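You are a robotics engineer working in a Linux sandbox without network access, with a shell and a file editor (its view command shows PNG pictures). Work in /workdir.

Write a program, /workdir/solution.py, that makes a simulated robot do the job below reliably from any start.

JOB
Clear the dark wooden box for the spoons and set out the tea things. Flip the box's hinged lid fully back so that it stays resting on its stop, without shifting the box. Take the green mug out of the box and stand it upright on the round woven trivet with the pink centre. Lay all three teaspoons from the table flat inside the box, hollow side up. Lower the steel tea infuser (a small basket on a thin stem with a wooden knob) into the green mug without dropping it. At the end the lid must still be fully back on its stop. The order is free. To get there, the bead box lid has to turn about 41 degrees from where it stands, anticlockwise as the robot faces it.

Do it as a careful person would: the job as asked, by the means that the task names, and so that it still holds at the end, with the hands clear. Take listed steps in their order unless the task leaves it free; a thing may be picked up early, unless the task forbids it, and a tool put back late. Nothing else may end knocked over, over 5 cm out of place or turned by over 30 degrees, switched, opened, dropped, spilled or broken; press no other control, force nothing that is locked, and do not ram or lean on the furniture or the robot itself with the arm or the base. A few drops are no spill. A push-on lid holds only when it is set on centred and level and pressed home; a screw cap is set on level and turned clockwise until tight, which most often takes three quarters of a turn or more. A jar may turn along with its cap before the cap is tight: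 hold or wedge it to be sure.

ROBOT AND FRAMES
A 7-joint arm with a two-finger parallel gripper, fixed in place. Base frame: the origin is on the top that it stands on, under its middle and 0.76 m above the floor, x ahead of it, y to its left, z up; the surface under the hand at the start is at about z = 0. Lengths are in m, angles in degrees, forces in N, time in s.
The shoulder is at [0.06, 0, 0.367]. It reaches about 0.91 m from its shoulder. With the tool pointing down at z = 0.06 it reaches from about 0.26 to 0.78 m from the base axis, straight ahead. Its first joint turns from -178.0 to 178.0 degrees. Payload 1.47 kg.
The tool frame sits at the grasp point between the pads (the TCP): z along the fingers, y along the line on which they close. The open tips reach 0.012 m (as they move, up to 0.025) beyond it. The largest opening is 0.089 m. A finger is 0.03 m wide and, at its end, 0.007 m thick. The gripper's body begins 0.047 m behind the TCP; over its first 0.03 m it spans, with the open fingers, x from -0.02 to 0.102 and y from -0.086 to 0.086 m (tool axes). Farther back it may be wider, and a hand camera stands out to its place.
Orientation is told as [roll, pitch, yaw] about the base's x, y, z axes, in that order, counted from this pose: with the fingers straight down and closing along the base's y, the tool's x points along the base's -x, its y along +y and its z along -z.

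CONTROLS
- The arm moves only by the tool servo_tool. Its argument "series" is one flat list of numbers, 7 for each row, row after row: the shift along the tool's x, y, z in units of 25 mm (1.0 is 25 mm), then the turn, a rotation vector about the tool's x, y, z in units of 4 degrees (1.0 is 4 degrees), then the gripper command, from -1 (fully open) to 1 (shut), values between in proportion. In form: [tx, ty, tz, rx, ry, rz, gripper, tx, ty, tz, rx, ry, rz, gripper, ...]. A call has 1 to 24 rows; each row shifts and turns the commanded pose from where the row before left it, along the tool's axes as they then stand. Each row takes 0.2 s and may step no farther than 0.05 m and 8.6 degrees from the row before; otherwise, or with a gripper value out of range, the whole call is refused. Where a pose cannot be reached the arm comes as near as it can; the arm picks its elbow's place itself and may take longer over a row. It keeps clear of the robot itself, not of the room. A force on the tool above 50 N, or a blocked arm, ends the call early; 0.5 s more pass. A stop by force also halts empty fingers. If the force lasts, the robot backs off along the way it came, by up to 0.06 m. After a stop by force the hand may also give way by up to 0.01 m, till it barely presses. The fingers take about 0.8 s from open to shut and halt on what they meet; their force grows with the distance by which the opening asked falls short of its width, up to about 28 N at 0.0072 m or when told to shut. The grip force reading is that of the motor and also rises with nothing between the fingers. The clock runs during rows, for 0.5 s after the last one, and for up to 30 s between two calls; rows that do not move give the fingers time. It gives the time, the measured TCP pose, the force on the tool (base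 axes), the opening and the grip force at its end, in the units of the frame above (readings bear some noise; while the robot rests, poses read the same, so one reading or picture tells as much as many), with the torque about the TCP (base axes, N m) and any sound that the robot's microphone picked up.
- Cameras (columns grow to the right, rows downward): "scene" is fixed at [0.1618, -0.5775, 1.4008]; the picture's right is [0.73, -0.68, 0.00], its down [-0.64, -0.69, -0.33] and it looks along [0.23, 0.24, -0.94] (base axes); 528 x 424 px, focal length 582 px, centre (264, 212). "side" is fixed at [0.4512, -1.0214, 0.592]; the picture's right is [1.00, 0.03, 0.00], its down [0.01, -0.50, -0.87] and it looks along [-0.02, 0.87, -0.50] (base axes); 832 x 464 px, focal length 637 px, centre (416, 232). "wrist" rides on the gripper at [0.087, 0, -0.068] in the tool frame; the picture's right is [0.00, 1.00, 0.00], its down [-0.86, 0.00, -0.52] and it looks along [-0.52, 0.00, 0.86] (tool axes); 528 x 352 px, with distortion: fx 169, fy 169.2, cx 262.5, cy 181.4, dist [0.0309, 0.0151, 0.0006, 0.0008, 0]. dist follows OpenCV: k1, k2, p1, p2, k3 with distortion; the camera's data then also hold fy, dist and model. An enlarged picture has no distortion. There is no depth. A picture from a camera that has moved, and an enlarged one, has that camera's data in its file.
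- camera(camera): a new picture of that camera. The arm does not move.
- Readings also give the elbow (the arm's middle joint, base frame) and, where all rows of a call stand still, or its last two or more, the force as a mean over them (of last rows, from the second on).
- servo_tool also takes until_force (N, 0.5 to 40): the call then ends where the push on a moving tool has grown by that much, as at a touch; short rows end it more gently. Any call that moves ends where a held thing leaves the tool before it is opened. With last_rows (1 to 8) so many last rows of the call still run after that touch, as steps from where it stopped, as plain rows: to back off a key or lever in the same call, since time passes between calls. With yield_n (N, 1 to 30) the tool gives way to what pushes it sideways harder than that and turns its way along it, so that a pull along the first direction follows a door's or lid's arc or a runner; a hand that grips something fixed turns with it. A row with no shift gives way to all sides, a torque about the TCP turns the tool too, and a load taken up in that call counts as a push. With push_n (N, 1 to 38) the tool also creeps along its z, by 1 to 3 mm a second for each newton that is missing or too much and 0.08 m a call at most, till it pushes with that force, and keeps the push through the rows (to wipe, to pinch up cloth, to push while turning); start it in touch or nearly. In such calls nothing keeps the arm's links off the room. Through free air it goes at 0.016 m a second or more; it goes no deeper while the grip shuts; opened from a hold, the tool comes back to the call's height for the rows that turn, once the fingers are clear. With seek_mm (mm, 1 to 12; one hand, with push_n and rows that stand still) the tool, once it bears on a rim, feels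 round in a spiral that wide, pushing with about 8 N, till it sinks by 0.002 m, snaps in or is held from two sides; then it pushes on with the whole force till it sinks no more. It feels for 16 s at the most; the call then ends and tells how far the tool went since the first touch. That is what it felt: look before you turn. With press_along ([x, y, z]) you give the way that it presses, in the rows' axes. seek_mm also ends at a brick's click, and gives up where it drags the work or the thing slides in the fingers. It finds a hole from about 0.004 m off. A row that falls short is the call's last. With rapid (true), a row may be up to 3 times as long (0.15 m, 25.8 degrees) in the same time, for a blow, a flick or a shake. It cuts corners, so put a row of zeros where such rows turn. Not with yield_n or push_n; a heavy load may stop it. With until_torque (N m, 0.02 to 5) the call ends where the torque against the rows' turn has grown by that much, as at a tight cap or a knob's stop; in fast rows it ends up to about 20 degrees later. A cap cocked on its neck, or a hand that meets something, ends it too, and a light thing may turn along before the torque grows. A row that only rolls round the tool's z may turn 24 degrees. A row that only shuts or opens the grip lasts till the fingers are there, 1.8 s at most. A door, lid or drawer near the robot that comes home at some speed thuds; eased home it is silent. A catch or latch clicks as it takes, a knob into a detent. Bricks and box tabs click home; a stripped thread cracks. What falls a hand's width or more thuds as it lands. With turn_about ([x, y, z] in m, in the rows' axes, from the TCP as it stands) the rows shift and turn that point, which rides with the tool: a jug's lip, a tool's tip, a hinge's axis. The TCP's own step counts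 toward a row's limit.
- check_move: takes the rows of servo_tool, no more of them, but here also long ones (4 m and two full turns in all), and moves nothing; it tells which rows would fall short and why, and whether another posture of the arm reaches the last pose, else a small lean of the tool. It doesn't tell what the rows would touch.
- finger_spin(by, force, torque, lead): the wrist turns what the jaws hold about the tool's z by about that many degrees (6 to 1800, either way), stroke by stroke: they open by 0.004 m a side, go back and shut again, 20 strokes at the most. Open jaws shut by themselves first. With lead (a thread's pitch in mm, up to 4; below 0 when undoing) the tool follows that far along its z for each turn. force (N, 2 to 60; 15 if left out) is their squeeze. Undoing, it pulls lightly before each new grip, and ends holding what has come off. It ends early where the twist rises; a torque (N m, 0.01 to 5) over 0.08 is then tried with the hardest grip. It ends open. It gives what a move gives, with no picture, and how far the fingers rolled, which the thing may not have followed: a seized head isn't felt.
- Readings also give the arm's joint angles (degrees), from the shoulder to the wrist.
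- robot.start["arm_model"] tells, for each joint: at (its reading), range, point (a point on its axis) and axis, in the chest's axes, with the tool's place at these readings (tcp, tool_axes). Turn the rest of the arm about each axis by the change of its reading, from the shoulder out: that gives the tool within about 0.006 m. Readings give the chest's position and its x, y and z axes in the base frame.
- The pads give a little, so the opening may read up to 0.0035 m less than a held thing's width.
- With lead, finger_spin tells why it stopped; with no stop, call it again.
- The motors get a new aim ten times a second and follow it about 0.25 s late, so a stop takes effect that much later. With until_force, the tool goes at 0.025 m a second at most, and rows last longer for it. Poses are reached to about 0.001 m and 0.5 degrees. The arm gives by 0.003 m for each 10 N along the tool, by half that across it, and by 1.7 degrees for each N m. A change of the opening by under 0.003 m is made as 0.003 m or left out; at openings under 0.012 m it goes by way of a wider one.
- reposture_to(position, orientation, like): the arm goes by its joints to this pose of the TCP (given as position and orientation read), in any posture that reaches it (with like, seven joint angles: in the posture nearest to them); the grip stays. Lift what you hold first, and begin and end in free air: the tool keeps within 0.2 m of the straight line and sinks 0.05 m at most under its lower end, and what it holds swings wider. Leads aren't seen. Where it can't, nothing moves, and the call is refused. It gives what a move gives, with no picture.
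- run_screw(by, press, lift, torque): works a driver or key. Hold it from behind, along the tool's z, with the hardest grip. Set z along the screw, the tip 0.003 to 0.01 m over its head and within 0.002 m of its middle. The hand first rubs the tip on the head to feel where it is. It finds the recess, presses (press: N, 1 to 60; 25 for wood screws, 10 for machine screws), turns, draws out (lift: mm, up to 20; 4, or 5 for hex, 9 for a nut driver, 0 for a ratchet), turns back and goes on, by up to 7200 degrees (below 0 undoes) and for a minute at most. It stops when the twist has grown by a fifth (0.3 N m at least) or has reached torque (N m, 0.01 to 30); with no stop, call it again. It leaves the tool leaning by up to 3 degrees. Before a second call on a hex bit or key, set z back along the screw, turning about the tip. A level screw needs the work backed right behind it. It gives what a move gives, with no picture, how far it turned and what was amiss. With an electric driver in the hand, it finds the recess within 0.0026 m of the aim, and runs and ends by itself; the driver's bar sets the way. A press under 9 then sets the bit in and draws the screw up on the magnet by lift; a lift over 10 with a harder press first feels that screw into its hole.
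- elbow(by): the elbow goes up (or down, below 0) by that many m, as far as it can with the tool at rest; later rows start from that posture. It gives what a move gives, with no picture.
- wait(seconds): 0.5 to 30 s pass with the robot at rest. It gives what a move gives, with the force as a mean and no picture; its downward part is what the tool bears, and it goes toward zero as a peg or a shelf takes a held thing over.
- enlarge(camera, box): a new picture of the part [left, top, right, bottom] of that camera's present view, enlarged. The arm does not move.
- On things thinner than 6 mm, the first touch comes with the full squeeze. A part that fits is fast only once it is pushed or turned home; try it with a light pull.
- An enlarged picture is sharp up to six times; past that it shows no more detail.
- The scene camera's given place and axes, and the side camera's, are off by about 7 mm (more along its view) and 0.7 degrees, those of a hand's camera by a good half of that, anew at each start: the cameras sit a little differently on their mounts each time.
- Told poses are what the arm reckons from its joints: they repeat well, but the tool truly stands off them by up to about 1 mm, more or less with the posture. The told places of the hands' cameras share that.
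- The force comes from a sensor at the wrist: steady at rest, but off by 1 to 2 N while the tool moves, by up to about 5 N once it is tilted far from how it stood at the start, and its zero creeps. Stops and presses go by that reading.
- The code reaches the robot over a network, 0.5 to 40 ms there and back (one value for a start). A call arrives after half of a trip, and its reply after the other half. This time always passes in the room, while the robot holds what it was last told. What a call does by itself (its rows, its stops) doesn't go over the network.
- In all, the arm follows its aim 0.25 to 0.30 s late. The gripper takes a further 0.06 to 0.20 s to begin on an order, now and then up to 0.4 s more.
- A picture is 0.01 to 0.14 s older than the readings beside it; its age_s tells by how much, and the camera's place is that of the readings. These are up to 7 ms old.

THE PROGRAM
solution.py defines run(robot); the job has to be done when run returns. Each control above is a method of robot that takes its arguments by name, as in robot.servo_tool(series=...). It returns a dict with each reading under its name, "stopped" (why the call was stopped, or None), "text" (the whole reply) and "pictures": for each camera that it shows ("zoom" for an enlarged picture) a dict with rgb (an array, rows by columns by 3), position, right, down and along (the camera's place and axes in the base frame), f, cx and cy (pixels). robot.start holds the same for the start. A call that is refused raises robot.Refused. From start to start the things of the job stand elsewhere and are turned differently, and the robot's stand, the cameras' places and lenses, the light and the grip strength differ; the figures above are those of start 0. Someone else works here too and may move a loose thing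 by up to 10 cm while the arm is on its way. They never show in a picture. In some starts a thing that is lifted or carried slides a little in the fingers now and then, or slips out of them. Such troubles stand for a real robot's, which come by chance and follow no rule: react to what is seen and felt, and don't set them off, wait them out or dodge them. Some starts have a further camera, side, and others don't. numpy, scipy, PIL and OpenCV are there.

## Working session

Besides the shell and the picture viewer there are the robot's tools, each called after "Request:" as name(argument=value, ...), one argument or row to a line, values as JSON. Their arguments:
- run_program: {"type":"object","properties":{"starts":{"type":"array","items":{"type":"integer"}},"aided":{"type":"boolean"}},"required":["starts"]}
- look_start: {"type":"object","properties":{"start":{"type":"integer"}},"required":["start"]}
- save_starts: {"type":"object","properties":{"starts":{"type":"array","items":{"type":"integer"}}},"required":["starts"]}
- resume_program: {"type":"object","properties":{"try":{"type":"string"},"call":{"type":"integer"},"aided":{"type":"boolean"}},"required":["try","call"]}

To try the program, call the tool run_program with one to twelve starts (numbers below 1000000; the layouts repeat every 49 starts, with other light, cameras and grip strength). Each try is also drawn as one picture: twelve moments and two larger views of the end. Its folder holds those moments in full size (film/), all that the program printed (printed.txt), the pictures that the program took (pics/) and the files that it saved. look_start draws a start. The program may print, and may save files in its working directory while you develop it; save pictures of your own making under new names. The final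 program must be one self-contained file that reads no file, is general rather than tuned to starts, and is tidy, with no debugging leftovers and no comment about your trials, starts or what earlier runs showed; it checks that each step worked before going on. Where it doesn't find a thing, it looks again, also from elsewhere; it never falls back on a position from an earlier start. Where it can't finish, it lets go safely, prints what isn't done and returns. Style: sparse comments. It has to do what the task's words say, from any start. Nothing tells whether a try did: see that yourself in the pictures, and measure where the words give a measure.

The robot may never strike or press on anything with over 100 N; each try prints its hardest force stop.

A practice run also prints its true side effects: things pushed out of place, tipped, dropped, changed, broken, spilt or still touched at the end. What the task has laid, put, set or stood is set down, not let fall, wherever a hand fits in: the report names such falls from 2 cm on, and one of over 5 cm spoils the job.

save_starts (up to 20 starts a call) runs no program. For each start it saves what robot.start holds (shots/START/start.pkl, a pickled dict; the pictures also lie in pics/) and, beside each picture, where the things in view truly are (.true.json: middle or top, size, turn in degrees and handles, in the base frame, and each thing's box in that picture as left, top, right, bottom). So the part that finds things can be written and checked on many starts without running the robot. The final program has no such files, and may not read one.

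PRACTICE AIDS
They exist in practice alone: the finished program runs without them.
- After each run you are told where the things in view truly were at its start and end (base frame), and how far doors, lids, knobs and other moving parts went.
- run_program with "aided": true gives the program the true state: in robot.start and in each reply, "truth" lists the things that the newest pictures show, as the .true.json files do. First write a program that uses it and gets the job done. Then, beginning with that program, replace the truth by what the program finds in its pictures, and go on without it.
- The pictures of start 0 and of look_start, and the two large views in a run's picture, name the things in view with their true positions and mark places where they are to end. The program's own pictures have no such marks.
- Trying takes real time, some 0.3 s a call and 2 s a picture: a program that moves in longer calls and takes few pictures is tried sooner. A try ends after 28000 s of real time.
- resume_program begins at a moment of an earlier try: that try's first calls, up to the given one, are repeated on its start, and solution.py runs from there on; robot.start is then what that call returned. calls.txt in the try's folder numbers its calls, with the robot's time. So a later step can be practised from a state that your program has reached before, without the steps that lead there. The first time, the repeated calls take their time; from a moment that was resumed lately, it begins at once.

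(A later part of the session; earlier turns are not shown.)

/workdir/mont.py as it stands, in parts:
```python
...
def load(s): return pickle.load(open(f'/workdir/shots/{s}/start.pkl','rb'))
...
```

```bash
cd /workdir && for s in 33 48; do echo == $s; grep -B4 'grip missed' runs/013_start$s/log.txt | grep -v look | cut -c1-140; grep 'T teas' runs/013_start$s/log.txt | head -9|cut -c1-90; done; grep -A14 '> level_spoon' runs/013_start48/log.txt | cut -c1-130
```

```text
== 33
  98.4 #66   . servo_tool 15 4 [0.5582, 0.1716, 0.037] [0.3, 20.1, -177.5] F [0.1, -0.2, 0.3] [0.03, 0.04, 0.01] gap 0.0301 q [32.9, 39.6, -
  99.6 #67   . servo_tool 3 4 [0.5598, 0.171, 0.0316] [-0.5, 20.0, -177.8] F [0.2, -0.1, 0.3] [-0.02, 0.03, -0.01] gap 0.0301 q [31.1, 40.5,
 100.9 #68   . servo_tool 2  [0.5594, 0.1714, 0.0325] [-0.5, 20.0, -177.8] F [0.4, -0.3, 2.7] [0.04, 0.01, 0.0] gap 0.0 q [31.3, 40.4, -11.9
 102.2 #69   . servo_tool 2  [0.5595, 0.1713, 0.0316] [-0.5, 20.0, -177.8] F [0.1, -0.1, 0.1] [0.01, 0.03, 0.0] gap 0.0301 q [31.3, 40.5, -1
 102.2 #69 !! the grip missed
--
 123.2 #83   . servo_tool 15 4 [0.5576, 0.1705, 0.0372] [0.0, 19.9, 180.0] F [0.3, -0.3, 0.2] [0.04, 0.06, 0.02] gap 0.0301 q [33.1, 39.5, -
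 124.4 #84   . servo_tool 3 4 [0.5585, 0.1697, 0.0329] [0.0, 19.9, 180.0] F [-0.1, -0.2, 0.0] [0.02, 0.0, 0.01] gap 0.0301 q [32.9, 40.4, -1
 125.9 #85   . servo_tool 2  [0.5585, 0.1697, 0.0325] [0.2, 20.3, -179.9] F [-0.6, -0.3, 1.1] [0.01, 0.02, 0.01] gap 0.0 q [34.0, 40.6, -15.
 127.3 #86   . servo_tool 2  [0.5585, 0.1697, 0.0325] [0.2, 20.3, -179.9] F [0.1, 0.0, -0.2] [-0.02, 0.0, 0.0] gap 0.0301 q [34.0, 40.6, -15
 127.3 #86 !! the grip missed
--
 152.3 #106   . servo_tool 15 4 [0.4053, 0.1139, 0.0342] [0.0, 0.1, -123.5] F [0.2, 0.3, 0.3] [-0.04, 0.04, 0.0] gap 0.0304 q [18.2, 24.5, 0
 153.7 #107   . servo_tool 4 4 [0.4055, 0.1145, 0.0279] [0.0, -0.3, -123.5] F [0.0, -0.3, 0.1] [0.04, -0.01, 0.0] gap 0.0304 q [19.1, 26.0, 
 155.0 #108   . servo_tool 2  [0.4055, 0.1145, 0.0279] [0.0, -0.3, -123.5] F [-0.1, -0.1, 0.1] [0.01, -0.01, 0.0] gap 0.0 q [19.1, 26.0, -0.
 156.6 #109   . servo_tool 2  [0.4055, 0.1145, 0.0279] [0.0, -0.3, -123.5] F [-0.1, 0.0, 0.2] [0.0, -0.01, 0.0] gap 0.0301 q [19.1, 26.0, -0
 156.6 #109 !! the grip missed
   4.4 #3   T teaspoon (0.403, 0.109, 0.007) -123.0 0  [0.0, 0.014]
   4.4 #3   T teaspoon (0.393, -0.072, 0.007) 134.0 0  [0.0, 0.014]
   4.4 #3   T teaspoon (0.59, 0.174, 0.007) 6.0 0  [0.0, 0.014]
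 111.0 #75   T teaspoon (0.591, 0.172, 0.007) 6.0 18  [-0.004, 0.019]
 136.5 #92   T teaspoon (0.591, 0.171, 0.007) 6.0 18  [-0.004, 0.019]
 166.2 #115   T teaspoon (0.341, 0.052, 0.007) -123.0 18  [-0.004, 0.019]
 243.2 #162   T teaspoon (0.683, 0.043, 0.095) -178.0 20  [0.083, 0.107]
 260.2 #172   T teaspoon (0.682, 0.038, 0.013) -178.0 18  [0.002, 0.025]
 284.5 #186   T teaspoon (0.683, 0.082, 0.095) -180.0 2  [0.087, 0.102]
== 48
  63.0 #44   . servo_tool 15 4 [0.6345, 0.2022, 0.0371] [8.0, 0.3, 179.2] F [-0.1, 0.5, -0.1] [-0.08, -0.01, 0.01] gap 0.0295 q [25.7, 53.5,
  64.4 #45   . servo_tool 4 4 [0.6345, 0.2016, 0.0314] [8.2, -0.1, 179.2] F [-0.1, 0.5, 0.1] [-0.08, -0.02, 0.0] gap 0.0295 q [25.7, 54.5, -
  65.8 #46   . servo_tool 2  [0.6344, 0.2016, 0.0314] [8.2, -0.1, 179.2] F [0.0, 0.5, -0.1] [-0.08, -0.01, 0.01] gap 0.0 q [25.7, 54.5, -5.3
  67.1 #47   . servo_tool 2  [0.6344, 0.2016, 0.0313] [8.2, -0.1, 179.2] F [-0.1, 0.6, -0.1] [-0.09, -0.02, 0.0] gap 0.03 q [25.7, 54.5, -5.
  67.1 #47 !! the grip missed
   4.3 #3   T teaspoon (0.474, -0.075, 0.007) -179.0 0  [0.0, 0.014]
   4.3 #3   T teaspoon (0.248, -0.048, 0.007) 34.0 0  [0.0, 0.014]
   4.3 #3   T teaspoon (0.624, 0.198, 0.007) 178.0 0  [0.0, 0.014]
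  75.2 #53   T teaspoon (0.589, 0.235, 0.007) 175.0 18  [-0.004, 0.019]
 105.8 #71   T teaspoon (0.432, 0.138, 0.007) 166.0 0  [0.0, 0.014]
 124.3 #81   T teaspoon (0.432, 0.139, 0.007) 166.0 5  [-0.001, 0.015]
 203.6 #128   T teaspoon (0.679, 0.042, 0.094) -179.0 9  [0.084, 0.103]
 220.4 #138   T teaspoon (0.679, 0.036, 0.013) -179.0 0  [0.006, 0.02]
 240.2 #151   T teaspoon (0.679, 0.081, 0.094) -179.0 4  [0.086, 0.102]
 105.8 #71 > level_spoon
 108.1 #72   . servo_tool 2  [0.4334, 0.1432, 0.3006] [0.1, -0.3, -159.4] F [0.0, 0.3, 0.1] [-0.03, -0.01, 0.0] gap 0.0208 q [22.4
 110.8 #73   . servo_tool 10  [0.3865, 0.1494, 0.06] [-0.1, -0.2, 167.9] F [-0.2, 0.1, 0.0] [-0.03, -0.04, 0.02] gap 0.0208 q [23.
 111.7 #74   . servo_tool 2  [0.3865, 0.1496, 0.0439] [0.2, 0.2, 167.4] F [0.1, 0.2, -0.2] [-0.03, 0.0, 0.01] gap 0.0208 q [24.6, 
 114.3 #75   . servo_tool 14 1.5 [0.3865, 0.1497, 0.0358] [0.2, 0.2, 167.4] F [0.3, 0.4, 0.4] [-0.05, 0.03, 0.01] gap 0.0211 q [24
 115.7 #76   . servo_tool 4  [0.3865, 0.1487, 0.0601] [-0.2, -0.1, 167.4] F [0.0, 0.1, -0.1] [-0.01, -0.01, 0.0] gap 0.0208 q [22.
 115.7 #76 > open_lid
 118.3 #77   . servo_tool 10  [0.3859, 0.148, 0.3002] [-0.2, -0.1, 167.4] F [-0.1, 0.3, -0.2] [-0.05, -0.01, 0.0] gap 0.0208 q [21
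 120.1 #78   . servo_tool 2  [0.3859, 0.148, 0.3001] [-0.2, -0.1, 167.9] F [-0.3, 0.2, -0.1] [-0.03, -0.05, 0.0] gap 0.0888 q [21.
 122.8 #79   . reposture_to 0  [0.6504, 0.0205, 0.3001] [-0.1, 0.2, 179.7] F [-0.1, 0.2, 0.1] [-0.05, -0.03, 0.02] gap 0.0888 q [2
 124.3 #80   . servo_tool 1  [0.6517, 0.0202, 0.3003] [0.2, -0.2, -179.8] F [0.1, 0.2, -0.2] [-0.03, 0.01, 0.0] gap 0.0888 q [2.4,
 124.3 #81   T teaspoon (0.432, 0.139, 0.007) 166.0 5  [-0.001, 0.015]
 124.3 #81   look 17
 124.3 #81   = fit_lid 59.000
 124.3 #81   = fit_box [[0.7006, 0.07, 0.2132] 0.502]
```

```bash
cd /workdir && for s in 14 15 17 48; do echo == $s; awk '/> lay_in_box/{f=1} f' runs/013_start$s/log.txt | grep 'T teas\|> lay_in' | awk '{$1="";print}' | cut -c1-60 | tr '\n' '|'; echo; done; grep -A6 '> set_down' runs/013_start15/log.txt | sed -n 9,14p | cut -c1-150;  awk '$2=="#75"||$2=="#92"' runs/013_start33/log.txt | grep 'find_spoons\|look' | cut -c1-200; python - <<'E'
import json,glob,numpy as np
r=[]
for f in glob.glob('shots/*/pics/000_scene.true.json'):
    d=json.load(open(f)); d=d if isinstance(d,list) else d.get('things',d)
    for q in d:
        if q['name']=='teaspoon':
            c=q['centre']; b=np.degrees(np.arctan2(c[1],c[0]-.06)); r.append((round(float(np.hypot(c[0]-.06,c[1])),3),int((q['yaw']-b+180)%360-180),int(f.split('/')[1])))
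print(sorted(r)[:16])
E
```

```text
== 14
 #84 > lay_in_box| #86 T teaspoon (0.509, -0.452, 0.095) 134.0 3 [0.086, 0.103| #96 T teaspoon (0.507, -0.454, 0.013) 134.0 5 [0.005, 0.021| #107 > lay_in_box| #109 T teaspoon (0.538, -0.423, 0.095) 134.0 4 [0.087, 0.10| #119 T teaspoon (0.542, -0.42, 0.013) 134.0 0 [0.006, 0.02]| #130 > lay_in_box| #133 T teaspoon (0.532, -0.445, 0.092) -46.0 2 [0.084, 0.09| #135 T teaspoon (0.529, -0.441, 0.092) -47.0 2 [0.084, 0.1]| #137 T teaspoon (0.537, -0.447, 0.092) -46.0 2 [0.085, 0.1]| #147 T teaspoon (0.504, -0.457, 0.013) 135.0 13 [0.003, 0.0| #147 T teaspoon (0.516, -0.431, 0.013) -45.0 0 [0.006, 0.02|
== 15
 #84 > lay_in_box| #86 T teaspoon (0.721, 0.043, 0.094) 0.0 2 [0.087, 0.102]| #96 T teaspoon (0.722, 0.038, 0.013) 0.0 0 [0.006, 0.02]| #107 > lay_in_box| #110 T teaspoon (0.68, 0.081, 0.094) -180.0 2 [0.086, 0.102| #120 T teaspoon (0.68, 0.087, 0.013) -180.0 5 [0.005, 0.021| #131 > lay_in_box| #133 T teaspoon (0.723, 0.062, 0.094) 180.0 1 [0.086, 0.101| #143 T teaspoon (0.722, 0.036, 0.013) 0.0 18 [0.002, 0.025]| #143 T teaspoon (0.724, 0.062, 0.013) 180.0 0 [0.006, 0.02]|
== 17
 #84 > lay_in_box| #86 T teaspoon (0.512, -0.451, 0.096) 134.0 2 [0.088, 0.104| #96 T teaspoon (0.508, -0.454, 0.013) 134.0 3 [0.005, 0.021| #107 > lay_in_box| #109 T teaspoon (0.566, -0.452, 0.093) -46.0 4 [0.085, 0.10| #119 T teaspoon (0.509, -0.454, 0.013) 134.0 5 [0.005, 0.02| #119 T teaspoon (0.57, -0.448, 0.013) -46.0 5 [0.005, 0.021| #130 > lay_in_box| #132 T teaspoon (0.553, -0.465, 0.093) 134.0 0 [0.086, 0.1]| #142 T teaspoon (0.572, -0.446, 0.013) -46.0 13 [0.003, 0.0| #142 T teaspoon (0.554, -0.465, 0.013) 134.0 0 [0.006, 0.02|
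== 48
 #126 > lay_in_box| #128 T teaspoon (0.679, 0.042, 0.094) -179.0 9 [0.084, 0.10| #138 T teaspoon (0.679, 0.036, 0.013) -179.0 0 [0.006, 0.02| #149 > lay_in_box| #151 T teaspoon (0.679, 0.081, 0.094) -179.0 4 [0.086, 0.10| #161 T teaspoon (0.68, 0.087, 0.013) -180.0 0 [0.006, 0.02]| #172 > lay_in_box| #175 T teaspoon (0.68, 0.062, 0.093) 0.0 3 [0.085, 0.101]| #185 T teaspoon (0.68, 0.089, 0.013) -180.0 18 [0.002, 0.02| #185 T teaspoon (0.681, 0.064, 0.013) 0.0 0 [0.006, 0.02]|
 137.2 #87 > set_down
 140.5 #88   . servo_tool 14 2.5 [0.7129, 0.0401, 0.0435] [2.9, 0.0, 179.8] F [0.3, 0.0, 0.2] [0.0, 0.06, 0.0] gap 0.0073 q [21.8, 62.8, -25.5, 73.8, 
 143.4 #89   . servo_tool 15 2.5 [0.7129, 0.0387, 0.0337] [2.9, 0.0, 179.8] F [0.4, 0.1, 0.5] [-0.02, 0.06, -0.01] gap 0.0073 q [21.3, 64.0, -25.1, 73
 144.6 #90   . servo_tool 2  [0.713, 0.0387, 0.0337] [3.1, -0.4, 179.8] F [0.2, 0.1, 0.3] [-0.02, 0.03, -0.01] gap 0.0132 q [21.2, 64.4, -25.2, 72.4, 
 147.3 #91   . servo_tool 11  [0.712, 0.0427, 0.1145] [2.9, 0.1, 179.9] F [0.0, -0.1, 0.0] [0.0, 0.0, -0.01] gap 0.0132 q [23.2, 54.6, -27.1, 76.5, 23
 149.3 #92   . servo_tool 7  [0.712, 0.0433, 0.3003] [0.1, 0.4, -179.9] F [-0.3, -0.3, 0.1] [0.05, -0.04, -0.01] gap 0.0132 q [22.3, 42.3, -30.6, 65.8
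 111.0 #75   look 17
 111.0 #75   = find_spoons [[[0.5907, 0.1726, 2.5083] 0.582] [[0.4719, 0.2436, 176.3182] 0.476] [[0.508, 0.3745, 160.1901] 0.396] [[0.4312, 0.2758, 157.3802] 0.362] [[0.5959, 0.3216, -112.5] 0.340]]
 136.5 #92   look 20
 136.5 #92   = find_spoons [[[0.5911, 0.1709, 3.1281] 0.579] [[0.4627, 0.2443, 174.5083] 0.425] [[0.4819, 0.3434, -164.1281] 0.351] [[0.5929, 0.3238, -116.1818] 0.335] [[0.4314, 0.2759, 157.3182] 0.33
[(0.165, -95, 35), (0.166, -107, 34), (0.167, -133, 41), (0.182, 178, 39), (0.185, -29, 38), (0.187, 23, 14), (0.188, -112, 25), (0.188, 29, 40), (0.194, 48, 48), (0.203, -11, 19), (0.203, 82, 15), (0.204, -140, 47), (0.205, 50, 12), (0.206, -164, 24), (0.206, -52, 45), (0.209, -14, 37)]
```

```bash
cd /workdir && cat mk.sh && wc -l src/*.py && cat src/a_head.py src/c_arm.py
```

```text
cd /workdir && cat src/a_head.py src/b_vision.py src/c_arm.py src/d_job.py > lib.py
if [ "$1" = final ]; then cp lib.py solution.py; else cat lib.py src/z_debug.py > solution.py; fi
python -m py_compile solution.py
  193 src/a_head.py
  373 src/b_vision.py
  126 src/c_arm.py
  664 src/d_job.py
   83 src/z_debug.py
 1439 total
"""Open the box, set the mug on the trivet, lay the spoons in the box, lower the infuser into the mug."""
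import itertools
from collections import Counter, namedtuple
from contextlib import suppress
from functools import lru_cache

import cv2
import numpy as np
from scipy.ndimage import maximum_filter, uniform_filter1d
from scipy.optimize import least_squares
from scipy.spatial.transform import Rotation as Rot

# Sizes in m, angles in degrees. The box's x runs along its hinge, which is on its +y side.
BOX_HALF = np.array([0.11, 0.07])
BOX_WALL, BOX_RIM, BOX_FLOOR = 0.008, 0.055, 0.006
HINGE = np.array([0.0, 0.072, BOX_RIM])
LID_LENGTH, LID_THICK, LID_AJAR, LID_STOP = 0.154, 0.007, 59.0, 100.0
MUG_RADIUS, MUG_HEIGHT = 0.039, 0.095
TRIVET_TOP = 0.023
BASKET_RADIUS, BASKET_TOP = 0.02, 0.045
KNOB_RADIUS, KNOB_HEIGHT = 0.0076, 0.131
FULL_GAP, EMPTY_GAP = 0.0888, 0.0018
LOOK_HEIGHT = 0.3
SHOULDER = np.array([0.06, 0.0])
UP = np.array([0.0, 0.0, 1.0])


# ---------------------------------------------------------------- geometry

def wrap(angle):
    return (angle + 180) % 360 - 180


def turn(axis, angle):
    return Rot.from_euler(axis, angle, degrees=True).as_matrix()


def at(place, z):
    return np.array([place[0], place[1], z], float)


def apart(a, b):
    return float(np.hypot(a[0] - b[0], a[1] - b[1]))


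def bearing(place):
    return np.degrees(np.arctan2(place[1] - SHOULDER[1], place[0] - SHOULDER[0]))


def polar(reach, angle, z):
    return at(SHOULDER, z) + turn('z', angle)[:, 0] * reach


def aim(heading, tilt=0.0, roll=0.0):
    """Tool axes: the camera on the heading's side, the fingers leaning ahead by tilt and left by roll."""
    return turn('ZYX', [heading, -tilt, roll]) @ np.diag([1.0, -1.0, -1.0])


def placed(poses, points):
    """Model points (M, 3) put at N poses of x, y and yaw: (N, M, 3)."""
    poses = np.atleast_2d(poses)
    c, s = np.cos(np.radians(poses[:, 2:3])), np.sin(np.radians(poses[:, 2:3]))
    x, y, z = np.asarray(points, float).T
    return np.stack([poses[:, :1] + c * x - s * y, poses[:, 1:2] + s * x + c * y, z + 0 * c], -1)


def local(pose, point):
    return turn('z', -pose[2]) @ (np.asarray(point, float) - at(pose, 0))


def arc(a, b, z, start=0, end=360, count=25, x=0.0):
    t = np.radians(np.linspace(start, end, count))
    return np.stack([x + a * np.cos(t), b * np.sin(t), z + 0 * t], -1)


def pieces(line):
    return np.stack([line[:-1], line[1:]], 1)


def straight(a, b, step=0.012):
    a, b = np.array(a, float), np.array(b, float)
    return pieces(np.linspace(a, b, int(np.linalg.norm(b - a) / step) + 2))


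class Solid(namedtuple('Solid', 'centre axes half round', defaults=[False])):
    """A block, or a cylinder about its z."""

    def moved(self, pose):
        return self._replace(centre=placed(pose, [self.centre])[0, 0], axes=turn('z', pose[2]) @ self.axes)

    def distance(self, points):
        q = (points - self.centre) @ self.axes
        if self.round:
            q = np.stack([np.hypot(q[..., 0], q[..., 1]), 0 * q[..., 1], q[..., 2]], -1)
        d = np.abs(q) - self.half
        return np.linalg.norm(np.maximum(d, 0), axis=-1) + np.minimum(d.max(-1), 0)

    def hides(self, points, eye):
        a, b = (points - self.centre) @ self.axes, (eye - points) @ self.axes + 1e-12
        half = self.half * ([0.9, 0.9, 1] if self.round else 1) - 0.0007
        t = np.sort([(-half - a) / b, (half - a) / b], axis=0)
        return np.maximum(t[0].max(-1), 0) < np.minimum(t[1].min(-1), 1)

    def corners(self):
        return self.centre + (np.array(list(itertools.product((-1, 1), repeat=3))) * self.half) @ self.axes.T

    def edges(self):
        c = self.corners()
        return np.concatenate([straight(c[i], c[i | bit]) for i in range(8) for bit in (1, 2, 4) if not i & bit])

    def skin(self, step=0.012):
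        q = np.stack(np.meshgrid(*[np.linspace(-1, 1, int(2 * h / step) + 2) for h in self.half]), -1).reshape(-1, 3)
        q = q[np.abs(q).max(1) == 1]
        if self.round:
            q[:, :2] /= np.maximum(np.hypot(q[:, :1], q[:, 1:2]), 1)
        return self.centre + (q * self.half) @ self.axes.T


def block(low, high):
    low, high = np.array(low, float), np.array(high, float)
    return Solid((low + high) / 2, np.eye(3), np.abs(high - low) / 2)


def cylinder(place, radius, low, high):
    return Solid(at(place, (low + high) / 2), np.eye(3), np.array([radius, radius, (high - low) / 2]), True)


def lid_axes(angle):
    """In the box's frame: along the hinge, from the free edge to the hinge, and out of the lid's top."""
    return turn('x', -angle)


def lid_solid(angle):
    half = np.array([BOX_HALF[0], LID_LENGTH / 2, LID_THICK / 2])
    return Solid(HINGE + lid_axes(angle) @ (half * [0, -1, 1]), lid_axes(angle), half)


def wall_solids():
    x, y = BOX_HALF
    return [block([-x, s * y, 0], [x, s * (y - BOX_WALL), BOX_RIM]) for s in (1, -1)] + \
           [block([s * x, -y, 0], [s * (x - BOX_WALL), y, BOX_RIM]) for s in (1, -1)]


def mug_solids(pose, foot):
    handle = block([0.03, -0.008, foot + 0.02], [0.078, 0.008, foot + 0.088])
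    return [cylinder(pose, MUG_RADIUS, foot, foot + MUG_HEIGHT), handle.moved(pose)]


def infuser_solids(place, foot=0.0):
    return [cylinder(place, BASKET_RADIUS, foot, foot + BASKET_TOP), cylinder(place, 0.01, foot, foot + 0.14)]


def spoon_solids(pose, z=0.0):
    bowls = [cylinder((x, 0), r, z, z + 0.01) for x, r in ((0.036, 0.0125), (0.047, 0.0145), (0.059, 0.011))]
    return [s.moved(pose) for s in bowls + [block([-0.07, -0.004, z], [0.024, 0.004, z + 0.014])]]


def tip_length(gap):
    """How far the fingertips reach beyond the TCP."""
    return np.interp(gap, [0.0, 0.04, 0.065, FULL_GAP], [0.025, 0.025, 0.021, 0.012])


def finger_solids(gap):
    tip, inner = tip_length(gap), gap / 2
    shapes = [(0.007, tip, tip - 0.012), (0.014, tip - 0.012, tip - 0.043)]
    return [block([-0.0155, s * inner, a], [0.0155, s * (inner + thick), b]) for thick, a, b in shapes for s in (1, -1)]


@lru_cache
def hand_points(gap):
    """Points on the fingers, knuckles, body, camera and wrist, in the tool's frame."""
    tip, wide = tip_length(gap), gap / FULL_GAP
    bends = [(gap / 2 + 0.021, tip - 0.0455), (gap / 2 + 0.0535 - 0.01 * wide, tip - 0.063 - 0.016 * wide), (0.05, -0.09)]
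    links = [np.linspace([x, s * a[0], a[1]], [x, s * b[0], b[1]], 8)
             for a, b in zip(bends, bends[1:]) for x in (-0.009, 0.009) for s in (1, -1)]
    body = [block([-0.025, -0.053, -0.047], [0.037, 0.053, -0.145]), block([-0.056, -0.018, -0.075], [-0.03, 0.018, -0.12]),
            block([0.072, -0.045, -0.06], [0.112, 0.045, -0.1]), cylinder((0, 0), 0.05, -0.26, -0.145)]
    return np.concatenate(links + [s.skin(0.008) for s in finger_solids(gap)] + [s.skin(0.016) for s in body])


def clearance(poses, points, solids):
    """For each tool pose, the least distance from the points that ride on the tool to the solids."""
    cloud = np.array([p + points @ R.T for p, R in poses])
    return np.min([s.distance(cloud).min(1) for s in solids], 0)


def backed(pose, by):
    return pose[0] - pose[1][:, 2] * by, pose[1]


def approach_clearance(pose, length, points, solids):
    return clearance([backed(pose, by) for by in np.linspace(0, length, 6)], points, solids).min()


# ---------------------------------------------------------------- the arm

class Setback(Exception):
    """A step cannot go on as planned."""


def station(pose):
    """A tool pose as reach, bearing, height, heading off the bearing, tilt and roll."""
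    p, R = pose
    heading, tilt, roll = Rot.from_matrix(R @ aim(0)).as_euler('ZYX', degrees=True)
    return np.array([apart(p, SHOULDER), bearing(p), p[2], wrap(heading - bearing(p)), -tilt, roll])


def pose_at(s):
    return polar(*s[:3]), aim(s[1] + s[3], s[4], s[5])


def angle_between(a, b):
    return np.degrees(Rot.from_matrix(a.T @ b).magnitude())


def eased(length, angle, step):
    """Fractions of a move for successive rows, starting and ending gently."""
    count = int(1.5 * max(length / step, angle / 7)) + 1
    t = np.arange(1, count + 1) / count
    return t * t * (3 - 2 * t)


def sweep(stations, step):
    """Tool poses through the stations, curving round the base."""
    poses = []
    for a, b in zip(stations, stations[1:]):
        d = np.abs(b - a)
        length = np.linalg.norm([d[0], np.radians(d[1]) * max(a[0], b[0]), d[2]])
        angle = abs(b[1] + b[3] - a[1] - a[3]) + np.hypot(d[4], d[5])
        if length > 0.001 or angle > 0.5:
            poses += [pose_at(a + (b - a) * t) for t in eased(length, angle, step)]
    return poses


class Arm:
    FLIP = np.diag([-1.0, 1.0, -1.0])

    def __init__(self, robot):
        self.robot, self.opening, self.mount = robot, FULL_GAP, np.zeros(6)
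        self.load = None
        self.take(robot.start)
        self.lens = robot.start['pictures']['wrist']
        self.eye = (self.lens['position'] - self.p) @ self.R
        self.lens_axes = np.array([self.lens[k] for k in ('right', 'down', 'along')]) @ self.R

    def take(self, reply):
        self.p, self.R = np.array(reply['position'], float), turn('xyz', reply['orientation']) @ self.FLIP
        self.gap, self.joints = reply['finger_gap'], np.array(reply['joint angles'])
        return reply.get('stopped')

    @property
    def pose(self):
        return self.p, self.R

    def points(self):
        hand = hand_points(round(self.gap, 3))
        return hand if self.load is None else np.concatenate([hand, self.load])

    def series(self, poses):
        rows = []
        for (p, R), (q, S) in zip([self.pose] + poses, poses):
            spin = Rot.from_matrix(R.T @ S).as_rotvec(degrees=True)
            rows += [*((q - p) @ R / 0.025), *(spin / 4), 1 - 2 * self.opening / FULL_GAP]
        return [float(x) for x in rows]

    def follow(self, poses, touch=None):
        """Go through the poses. With touch (N), stop at a contact and tell whether there was one."""
        for i in range(0, len(poses), 24):
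            part = poses[i:i + 24]
            stopped = self.take(self.robot.servo_tool(series=self.series(part), **({'until_force': touch} if touch else {})))
            touched = bool(touch and stopped and 'force' in stopped)
            if self.load is not None and stopped and not touched:
                self.take(self.robot.wait(seconds=1))
            if self.load is not None and self.gap < EMPTY_GAP:
                self.load = None
                raise Setback('the thing slipped out of the fingers')
            if touched:
                return True
            if stopped:
                raise Setback(f'the arm was stopped: {stopped}')
            if np.linalg.norm(self.p - part[-1][0]) > 0.009 or angle_between(self.R, part[-1][1]) > 4:
                raise Setback('the arm fell short of its aim')
        return False

    def line(self, pose, step=0.02, touch=None):
        shift, spin = pose[0] - self.p, Rot.from_matrix(self.R.T @ pose[1]).as_rotvec()
        length, angle = np.linalg.norm(shift), np.degrees(np.linalg.norm(spin))
        count = int(max(length / step, angle / 5)) + 1
        parts = np.arange(1, count + 1) / count if touch else eased(length, angle, step)
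        return self.follow([(self.p + shift * t, self.R @ Rot.from_rotvec(spin * t).as_matrix()) for t in parts], touch)

    def jump(self, pose):
        """Go by the joints, high above the table, into the posture with the elbow straight up."""
        s = station(pose)
        orientation = Rot.from_matrix(pose[1] @ self.FLIP).as_euler('xyz', degrees=True)
        self.take(self.robot.reposture_to(position=pose[0].tolist(), orientation=orientation.tolist(),
                                          like=[float(s[1]), 15, 0, 115, 0, 55, float(-s[3])]))

    def grip(self, opening):
        self.opening = opening
        self.take(self.robot.servo_tool(series=self.series([self.pose]) * 2))

    def reaches(self, poses):
        return 'every row is in reach' in self.robot.check_move(series=self.series(poses))['text']

    def look(self, point=None, radius=0.0):
        """An enlarged picture of what is within radius of the point, or of all the table in view."""
        height, width = self.lens['rgb'].shape[:2]
        size, middle = np.array([width, height]) * 2 / 3, np.array([width / 2, height / 3])
        if point is not None:
            q = self.lens_axes @ ((point - self.p) @ self.R - self.eye)
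            depth = max(q[2], 0.05)
            size = np.array([width, height]) * np.clip(2 * radius * self.lens['f'] / depth / height, 0.3, 1)
            middle = [self.lens['cx'], self.lens['cy']] + self.lens['f'] * q[:2] / depth
        corner = np.clip(middle - size / 2, 0, [width, height] - size)
        picture = self.robot.enlarge(camera='wrist', box=[int(c) for c in (*corner, *(corner + size))])['pictures']['zoom']
        in_the_way = [s.corners() for s in finger_solids(self.gap)] + ([] if self.load is None else [self.load])
        return View(picture, self.mount, [self.p + points @ self.R.T for points in in_the_way])
```

```bash
cd /workdir && sed -n 1,420p src/d_job.py
```

```text
# ---------------------------------------------------------------- the job

TABLE = (0.4, -0.1), 0.65
BASE = [cylinder((0, 0), 0.1, 0, 0.3), block([-0.14, -0.14, 0.07], [0.14, 0.2, 0.1])]
SURVEY = [np.array([0.36, b, LOOK_HEIGHT, 0, 0, 0]) for b in (50, 22, -6, -34, -62)] + \
         [np.array([0.58, b, 0.36, 0, 20, 0]) for b in (-55, -30, -5, 20, 45)]
SPOON_HOVER, KNOB_HOVER, MUG_HOVER = 0.08, 0.07, 0.08
SPOON_GAP = 0.013
# Places for the spoons across the box: y, the hand's lean away from the wall, and the shift toward the bowl.
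SPOON_SLOTS = [(-0.033, -3, 0.02), (0.016, 4, 0.02), (-0.0085, 0, -0.02)]
Grasp = namedtuple('Grasp', 'pose gap')


def skin(solids):
    return np.concatenate([s.skin() for s in solids])


def handle_grasp(spoon, z, along, heading, tilt, roll, gap, spare):
    """The tool pose with the spoon's handle between the pads and the fingertips spare above z."""
    R = aim(heading, tilt, roll)
    handle = placed(spoon, [[along, 0, z + 0.011]])[0, 0]
    lowest = (hand_points(gap) @ R[2]).min()
    return handle + R[:, 2] * (z + spare - lowest - handle[2]) / R[2, 2], R


class Job:
    def __init__(self, robot):
        self.arm = Arm(robot)
        self.box, self.lid = None, LID_AJAR
        self.mug, self.mug_foot = None, BOX_FLOOR
        self.infuser, self.infuser_foot = None, 0.0
        self.trivet = self.trivet_view = self.room = None
        self.loose, self.laid = [], []
        self.held = None

    # ---- what stands where

    def solids(self, without=(), lid=None):
        groups = {'base': BASE, 'laid': [s for spoon in self.laid for s in spoon_solids(spoon, BOX_FLOOR)],
                  'loose': [s for spoon in self.loose for s in spoon_solids(spoon)]}
        if self.box is not None:
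            groups['walls'] = [s.moved(self.box) for s in wall_solids()]
            groups['lid'] = [lid_solid(self.lid if lid is None else lid).moved(self.box)]
        if self.mug is not None:
            groups['mug'] = mug_solids(self.mug, self.mug_foot)
        if self.infuser is not None:
            groups['infuser'] = infuser_solids(self.infuser, self.infuser_foot)
        return [s for name, group in groups.items() if name not in (*without, self.held) for s in group]

    def tall(self, *without):
        return self.solids(('base', 'laid', 'loose') + without)

    def in_box(self, place):
        return bool(np.all(np.abs(local(self.box, at(place, 0))[:2]) < BOX_HALF))

    def ground(self, place):
        if self.in_box(place):
            return BOX_FLOOR
        return TRIVET_TOP if self.trivet is not None and apart(place, self.trivet) < 0.08 else 0.0

    def along_box(self):
        """The heading along the box that points away from the robot."""
        return min((self.box[2], self.box[2] + 180), key=lambda h: abs(wrap(h - bearing(self.box))))

    def room_at(self, points):
        """How far points are from anything but bare table."""
        return sample(self.room, (points[..., :2] - TABLE[0] + TABLE[1]) / 0.002)

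    def lid_is_open(self):
        return self.lid > LID_STOP - 3

    def mug_is_set(self):
        return self.mug_foot == TRIVET_TOP and apart(self.mug, self.trivet) < 0.03

    def infuser_is_in(self):
        return self.infuser_foot > 0

    # ---- getting about

    def travel(self, pose):
        """Take the lowest short way to the pose that keeps the hand and its load clear."""
        arm, points = self.arm, self.arm.points()
        a, b = station(arm.pose), station(pose)
        hang = -min((points @ R[2]).min() for R in (arm.R, pose[1]))
        ways = [[]]
        if self.box is not None:
            for x in (-0.21, 0.21):
                front, side, back = (station((p, pose[1]))[:2] for p in placed(self.box, [[x, y, 0] for y in (-0.16, -0.01, 0.2)])[0])
                ways += [[front], [side], [back], [side, back], [back, side]]
        routes = []
        for height, way, part in itertools.product((0.07, 0.135, 0.225, 0.28), ways, (0.5, 0, 1)):
            z = max(hang + height, min(a[2], b[2]))
            stops = [np.r_[a[:2], max(z, a[2]), a[3:]]] + [np.r_[w, z, a[3:] + part * (b - a)[3:]] for w in way]
            stops = np.array([a] + stops + [np.r_[b[:2], max(z, b[2]), b[3:]], b])
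            track = np.array([polar(*s[:3]) for u, v in zip(stops[1:-2], stops[2:-1]) for s in np.linspace(u, v, 8)])
            cost = np.linalg.norm(np.diff(track, axis=0), axis=1).sum() + 4 * z + 0.05 * len(way)
            if stops[:, 0].max() <= max(a[0], b[0], 0.7) and (way or part == 0.5):
                routes.append((cost + (z < hang + 0.13 and self.crosses_clutter(track)), stops))
        solids = self.solids()
        ends = clearance([arm.pose, pose], points, solids)
        best, best_stops = -0.004, None
        for _, stops in sorted(routes, key=lambda r: r[0]):
            poses = sweep(stops, 0.03) or [pose]
            gone = np.array([[np.linalg.norm(p - end) for end in (arm.p, pose[0])] for p, _ in poses])
            need = np.minimum((np.minimum(ends, 0.008) + 0.1 * np.maximum(gone - 0.04, 0)).min(1), 0.016) - 0.002
            margin = (clearance(poses, points, solids) - need).min()
            if margin > best:
                best, best_stops = margin, stops
            if margin > 0:
                break
        if best_stops is None:
            raise Setback('there is no clear way')
        arm.follow(sweep(best_stops, 0.04 if arm.load is None else 0.03))

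    def crosses_clutter(self, track):
        if self.room is None:
            return True
        known = [(track[0], 0.08), (track[-1], 0.14), (self.box, 0.17)] + [(spoon, 0.1) for spoon in self.loose]
        return any(room < 0.03 and all(apart(p, c) > r for c, r in known) for p, room in zip(track, self.room_at(track)))

    def rise(self):
        s = station(self.arm.pose)
        self.travel(pose_at([np.clip(s[0], 0.27, 0.66), s[1], LOOK_HEIGHT, s[3], np.clip(s[4], 0, 20), 0]))

    def fly(self, pose):
        """Move the empty hand to a high pose."""
        arm = self.arm
        if arm.p[2] < LOOK_HEIGHT - 0.01:
            self.rise()
        arm.opening = FULL_GAP
        if arm.gap < FULL_GAP - 0.003:
            arm.grip(FULL_GAP)
        try:
            arm.jump(pose)
        except arm.robot.Refused:
            self.travel(pose)
        arm.line(pose)

    # ---- looking

    def survey(self, shift=0):
        views = []
        for s in SURVEY:
            self.fly(pose_at(s + [0, shift, 0, 0, 0, 0]))
            views.append(self.arm.look())
        return views

    def views_of(self, point, radius, without=()):
        """Pictures of a place from one viewpoint after another, and then of the whole table."""
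        ring, options = point + arc(radius / 3, radius / 3, 0), []
        for k, shift in enumerate([(0, 0), (0, 0.1), (0, -0.1), (-0.13, 0), (0, 0.18), (0, -0.18)]):
            spot = point + turn('z', bearing(point)) @ [*shift, 0]
            reach = apart(spot, SHOULDER)
            pose = pose_at([np.clip(reach, 0.27, 0.62), bearing(spot), LOOK_HEIGHT, 0, 20 * (reach > 0.66), 0])
            eye = pose[0] + pose[1] @ self.arm.eye
            hidden = np.any([s.hides(ring, eye) for s in self.tall(*without)] + [np.zeros(len(ring))], 0).mean()
            options.append((hidden + 0.03 * k, pose))
        for _, pose in sorted(options, key=lambda o: o[0])[:4]:
            self.fly(pose)
            yield self.arm.look(point, radius), point, radius - 0.04
        for view in self.survey(10):
            yield view, view.on_plane(np.array([0.5, 0.42]) * view.rgb.shape[1::-1], 0), 0.38

    def take_stock(self):
        views = []
        for shift in (0, 14, -14):
            views += self.survey(shift)
            seeds = green_spots(views, plane(*TABLE, 0.004, 0.06))
            box, score = max((find_box(views, seed, LID_AJAR) for seed in seeds), key=lambda f: f[1], default=(None, 0))
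            if score > 0.27:
                break
        else:
            raise Setback('the box was not found')
        self.box = box
        middle = station((at(box, 0), aim(0)))
        for side in (100, -100):
            self.fly(pose_at([0.38, middle[1] + side / 10, LOOK_HEIGHT, side, 0, 0]))
            views.append(self.arm.look())
        self.arm.mount = calibrate(views, plane(*TABLE, 0.0015, 0))
        self.box, _ = fit_box(views, box, LID_AJAR)
        self.room = cv2.distanceTransform(bare_table(views, plane(*TABLE, 0.002, 0)), cv2.DIST_L2, 5) * 0.002
        self.mug, _ = find_mug(views, self.box, 0.06, BOX_FLOOR, self.tall()) or (self.box, False)
        middles = [(v, v.on_plane(np.array([0.5, 0.42]) * v.rgb.shape[1::-1], 0), 0.38) for v in views]
        self.loose = [p for p, score in separate(sum((find_spoons(*m) for m in middles), []))[:3] if score > 0.66]
        infusers = distinct(sum((find_infusers(*m) for m in middles), []), 0.03)
        trivets = find_trivet(views, plane(*TABLE, 0.004, TRIVET_TOP))
        self.infuser = infusers[0][0] if infusers and infusers[0][1] > 0.7 else None
        self.trivet = trivets[0][0] if trivets and trivets[0][1] > 0.3 else None

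    def see_box(self, view, span=0.008):
        """Bring the box's place up to date from this picture; False if it isn't there."""
        others = self.tall('walls', 'lid')
        pose, score = fit_box([view], self.box, self.lid, others)
        if score < 0.27:
            pose, score = find_box([view], self.box, self.lid, (0.11, 0.11), self.box[2] + np.arange(-40, 41, 4))
        if score > 0.27:
            self.box = pose
        return score > 0.27

    def look_in_box(self):
        for x, y, off in ((-0.05, -0.05, 0), (0, -0.04, -90), (-0.1, -0.1, 30), (0, -0.12, 0)):
            ahead = np.cos(np.radians(self.along_box() - self.box[2]))
            p = placed(self.box, [[x * ahead, y, LOOK_HEIGHT]])[0, 0]
            self.fly((p, aim(self.along_box() + off * ahead)))
            view = self.arm.look(at(self.box, 0.08), 0.18)
            self.lid = fit_lid([view], self.box, np.arange(0, 105, 1.0))
            if self.see_box(view):
                self.lid = fit_lid([view], self.box, np.arange(0, 105, 0.5))
                return view
        raise Setback('the box was not seen')

    def see_mug(self, view, near, span):
        for foot in sorted((BOX_FLOOR, TRIVET_TOP, 0.0), key=lambda f: f != self.mug_foot):
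            found = find_mug([view], near, span, foot, self.tall('mug', 'infuser'))
            if found and foot == self.ground(found[0]):
                pose, handle_seen = found
                self.mug, self.mug_foot = pose if handle_seen else at(pose, self.mug[2]), foot
                return True
        return False

    def find_mug(self):
        if self.in_box(self.mug):
            view = self.look_in_box()
            if self.see_mug(view, self.box, 0.07):
                return view
        for view, near, span in self.views_of(at(self.mug, 0.1), 0.16, ('mug', 'infuser')):
            spots = [near] + green_spots([view], plane(near, span + 0.04, 0.004, 0.07))
            if any(self.see_mug(view, spot, 0.06) for spot in spots):
                return view
        raise Setback('the mug was not found standing')

    def see_trivet(self, view, near, span):
        found = find_trivet([view], plane(near, span, 0.003, TRIVET_TOP))
        if found and found[0][1] > 0.3:
            self.trivet, self.trivet_view = trivet_middle(view, found[0][0]), view
            return True
        return False

    def find_trivet(self):
        near = self.box if self.trivet is None else self.trivet
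        if not any(self.see_trivet(*shown) for shown in self.views_of(at(near, TRIVET_TOP), 0.18)):
            raise Setback('the trivet was not found')

    def find_infuser(self):
        near = self.box if self.infuser is None else self.infuser
        for shown in self.views_of(at(near, 0.06), 0.16, ('infuser',)):
            found = find_infusers(*shown)
            if found and found[0][1] > 0.7:
                self.infuser, self.infuser_foot = found[0][0], 0.0
                return
        raise Setback('the infuser was not found standing')

    def find_spoon(self, near):
        """Look for the loose spoon nearest to near."""
        self.loose = [s for s in self.loose if apart(s, near) > 0.02]
        for view, middle, span in self.views_of(at(near, 0.008), 0.18):
            found = [p for p, score in find_spoons(view, middle, span) if score > 0.64 and not self.in_box(p)]
            self.loose = [s for s in self.loose if all(apart(s, p) > 0.03 for p in found)]
            self.loose = sorted(found, key=lambda p: apart(p, near)) + self.loose
            if found:
                return self.loose[0]
        raise Setback('no loose spoon was found')

    def count_spoons(self):
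        view = self.look_in_box()
        score = spoon_score(view, BOX_FLOOR)
        found = find_spoons(view, self.box, 0.06, BOX_FLOOR)
        for spoon in self.laid:
            pose, fit = polish(score, search(score, spoon, (0.006, 0.006, 4), (7, 7, 5))[0], (0.002, 0.002, 2))
            found.append((pose, fit + 0.15))
        self.laid = [p for p, fit in separate(found) if fit > 0.58 and self.in_box(p)][:3]

    # ---- taking and setting down

    def pick(self, name, grasp, hover, still_there, widths, solids):
        """Come above the grasp, make sure of the thing, close on it and lift it."""
        arm = self.arm
        if abs(arm.gap - grasp.gap) > 0.003:
            arm.grip(grasp.gap)
        self.travel(backed(grasp.pose, hover))
        if not still_there():
            raise Setback('the thing is no longer where it was')
        touched = arm.line(backed(grasp.pose, 0.006), 0.005, touch=4) or arm.line(grasp.pose, 0.002, touch=4)
        if touched and np.linalg.norm(arm.p - grasp.pose[0]) > 0.004:
            raise Setback('the hand met something on its way down')
        arm.grip(0.0)
        if not widths[0] < arm.gap < widths[1]:
            arm.grip(grasp.gap)
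            raise Setback('the grip missed')
        self.held, arm.load = name, (skin(solids) - arm.p) @ arm.R

    def set_down(self, pose, gap, force, early=0.012):
        """Lower the load until it bears, then open to gap."""
        arm = self.arm
        down = (pose[0] - arm.p) / np.linalg.norm(pose[0] - arm.p)
        touched = arm.line((pose[0] - down * 0.01, pose[1]), 0.005, force) or \
            arm.line((pose[0] + down * 0.008, pose[1]), 0.0012, force)
        if not touched or arm.p[2] - pose[0][2] > early:
            raise Setback('the load did not come to rest where it should')
        self.held = arm.load = None
        arm.grip(gap)

    def free_spots(self, model, yaws, near, without):
        """Poses on bare table for a thing with these points, the roomiest first."""
        spots = [polar(r, b, 0)[:2] for r in np.arange(0.34, 0.6, 0.02) for b in np.arange(-75, 60, 3)]
        poses = np.array([[*spot, bearing(spot) + yaw] for spot in spots for yaw in yaws])
        points = placed(poses, model)
        room = self.room_at(points).min(1)
        poses, points, room = poses[room > 0.012], points[room > 0.012], room[room > 0.012]
        away = np.min([s.distance(points).min(1) for s in self.solids(without, LID_STOP)], 0)
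        worth = np.minimum(room, 0.04) + np.minimum(away, 0.11) - 0.04 * np.linalg.norm(poses[:, :2] - near[:2], axis=1)
        return [poses[k] for k in np.argsort(-worth)[:60] if away[k] > 0.02 and not self.in_box(poses[k])]

    def put_aside(self):
        arm = self.arm
        arm.line((arm.p + 0.03 * UP, arm.R))
        cloud = arm.load @ arm.R.T
        for spot in self.free_spots(cloud[::7] * [1, 1, 0], [-bearing(arm.p)], arm.p, ()):
            pose = at(spot, -cloud[:, 2].min()), turn('z', spot[2]) @ arm.R
            if abs(station(pose)[3]) < 160 and approach_clearance(pose, 0.07, arm.points(), self.solids()) > 0.01:
                self.travel((pose[0] + 0.06 * UP, pose[1]))
                return self.set_down(pose, min(arm.gap + 0.02, FULL_GAP), 3, 0.04)
        raise Setback('there is no room to set the load down')

    def put_down_here(self):
        arm = self.arm
        lowest = (arm.p + arm.load @ arm.R.T)[:, 2].min()
        arm.line((arm.p - (lowest + 0.01) * UP, arm.R), 0.003, touch=2.5)

    def recover(self):
        """After a setback, set down whatever is held, note where it is and draw the hand back."""
        arm, held = self.arm, self.held
        for way in (self.put_aside, self.put_down_here):
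            if arm.load is not None:
                with suppress(Setback, arm.robot.Refused):
                    way()
        self.held = arm.load = None
        if arm.opening == 0:
            arm.grip(min(arm.gap + 0.014, FULL_GAP))
        if held == 'mug':
            self.mug, self.mug_foot = at(arm.p, self.mug[2]), 0.0
        elif held == 'infuser':
            self.infuser = at(arm.p, 0)
        elif held == 'spoon':
            self.loose.append(at(arm.p, station(arm.pose)[3] + bearing(arm.p)))
        if arm.p[2] < 0.22:
            with suppress(Setback):
                arm.line(backed(arm.pose, 0.06))

    # ---- the lid

    def open_lid(self):
        arm = self.arm
        self.look_in_box()
        heading = self.along_box()
        ahead = np.cos(np.radians(heading - self.box[2]))

        def astride(angle, radius):
            point = HINGE + lid_axes(angle) @ [-0.05 * ahead, -radius, LID_THICK / 2]
            return placed(self.box, [point])[0, 0], aim(heading, 0, (90 - angle) * ahead)
        arm.grip(0.026)
        self.travel(astride(self.lid, LID_LENGTH + 0.06))
        before = self.box
        if not self.see_box(arm.look(at(self.box, 0.07), 0.2)) or apart(before, self.box) > 0.005:
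            raise Setback('the box is no longer where it was')
        self.box = before
        if arm.line(astride(self.lid, LID_LENGTH + 0.002), 0.005, touch=3):
            raise Setback('the hand met the lid')
        swing = LID_STOP - self.lid
        arm.follow([astride(self.lid + swing * t, LID_LENGTH + 0.002) for t in eased(np.radians(swing) * LID_LENGTH, swing, 0.007)])
        self.lid = LID_STOP
        arm.line(astride(LID_STOP, LID_LENGTH + 0.08))
        self.look_in_box()
        if not self.lid_is_open():
            raise Setback('the lid did not stay back')

    # ---- the mug

    def steady_spot(self):
        """Near the trivet's middle, a little toward the things that its edge lies on."""
        ways = arc(1, 1, 0, count=61)[:-1]
        bare = self.room_at(np.array([self.trivet + r * ways for r in np.linspace(0.11, 0.19, 5)])) > 0
        propped = -bare.mean(0) @ ways / len(ways)
        return self.trivet + 0.014 * propped / max(np.linalg.norm(propped), 0.08)

    def move_mug(self):
        arm = self.arm
        if self.trivet_view is None or apart(self.mug, self.trivet) > 0.08:
            self.find_trivet()
        self.find_mug()
        mug, foot = self.mug, self.mug_foot
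        solids = self.solids(('mug',)) + mug_solids(mug, foot)[1:]
        poses = [(at(mug, foot + 0.076), aim(bearing(mug) + off)) for off in range(-120, 121, 5)]
        pose = max(poses, key=lambda g: min(approach_clearance(g, MUG_HOVER, hand_points(FULL_GAP), solids), 0.015)
                   - 2e-5 * abs(station(g)[3]))
        if approach_clearance(pose, MUG_HOVER, hand_points(FULL_GAP), solids) < 0.002:
            raise Setback('there is no room to take the mug')

        def still_there():
            return self.see_mug(arm.look(at(mug, foot + 0.08), 0.09), mug, 0.02) and apart(self.mug, mug) < 0.004
        self.pick('mug', Grasp(pose, FULL_GAP), MUG_HOVER, still_there, (0.07, 0.083), mug_solids(mug, foot))
        arm.line((pose[0] + (0.07 - foot) * UP, pose[1]))

        def over_trivet(height):
            return at(self.steady_spot(), pose[0][2] - foot + height), pose[1]
        self.travel(over_trivet(0.07))
        top = at(self.trivet, TRIVET_TOP)
        if likeness(self.trivet_view, arm.look(top, 0.15), top, 0.085) < 0.58:
            arm.line(over_trivet(0.15))
            arm.line((arm.p - 0.06 * arm.R[:, 0], arm.R))
            if not self.see_trivet(arm.look(top, 0.2), top, 0.15):
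                raise Setback('the trivet is no longer where it was')
            self.travel(over_trivet(0.07))
        rest = over_trivet(TRIVET_TOP)
        self.set_down(rest, FULL_GAP, 2.5, 0.03)
        self.mug, self.mug_foot = at(rest[0], mug[2]), TRIVET_TOP
        arm.line(backed(arm.pose, MUG_HOVER))
        self.find_mug()
```

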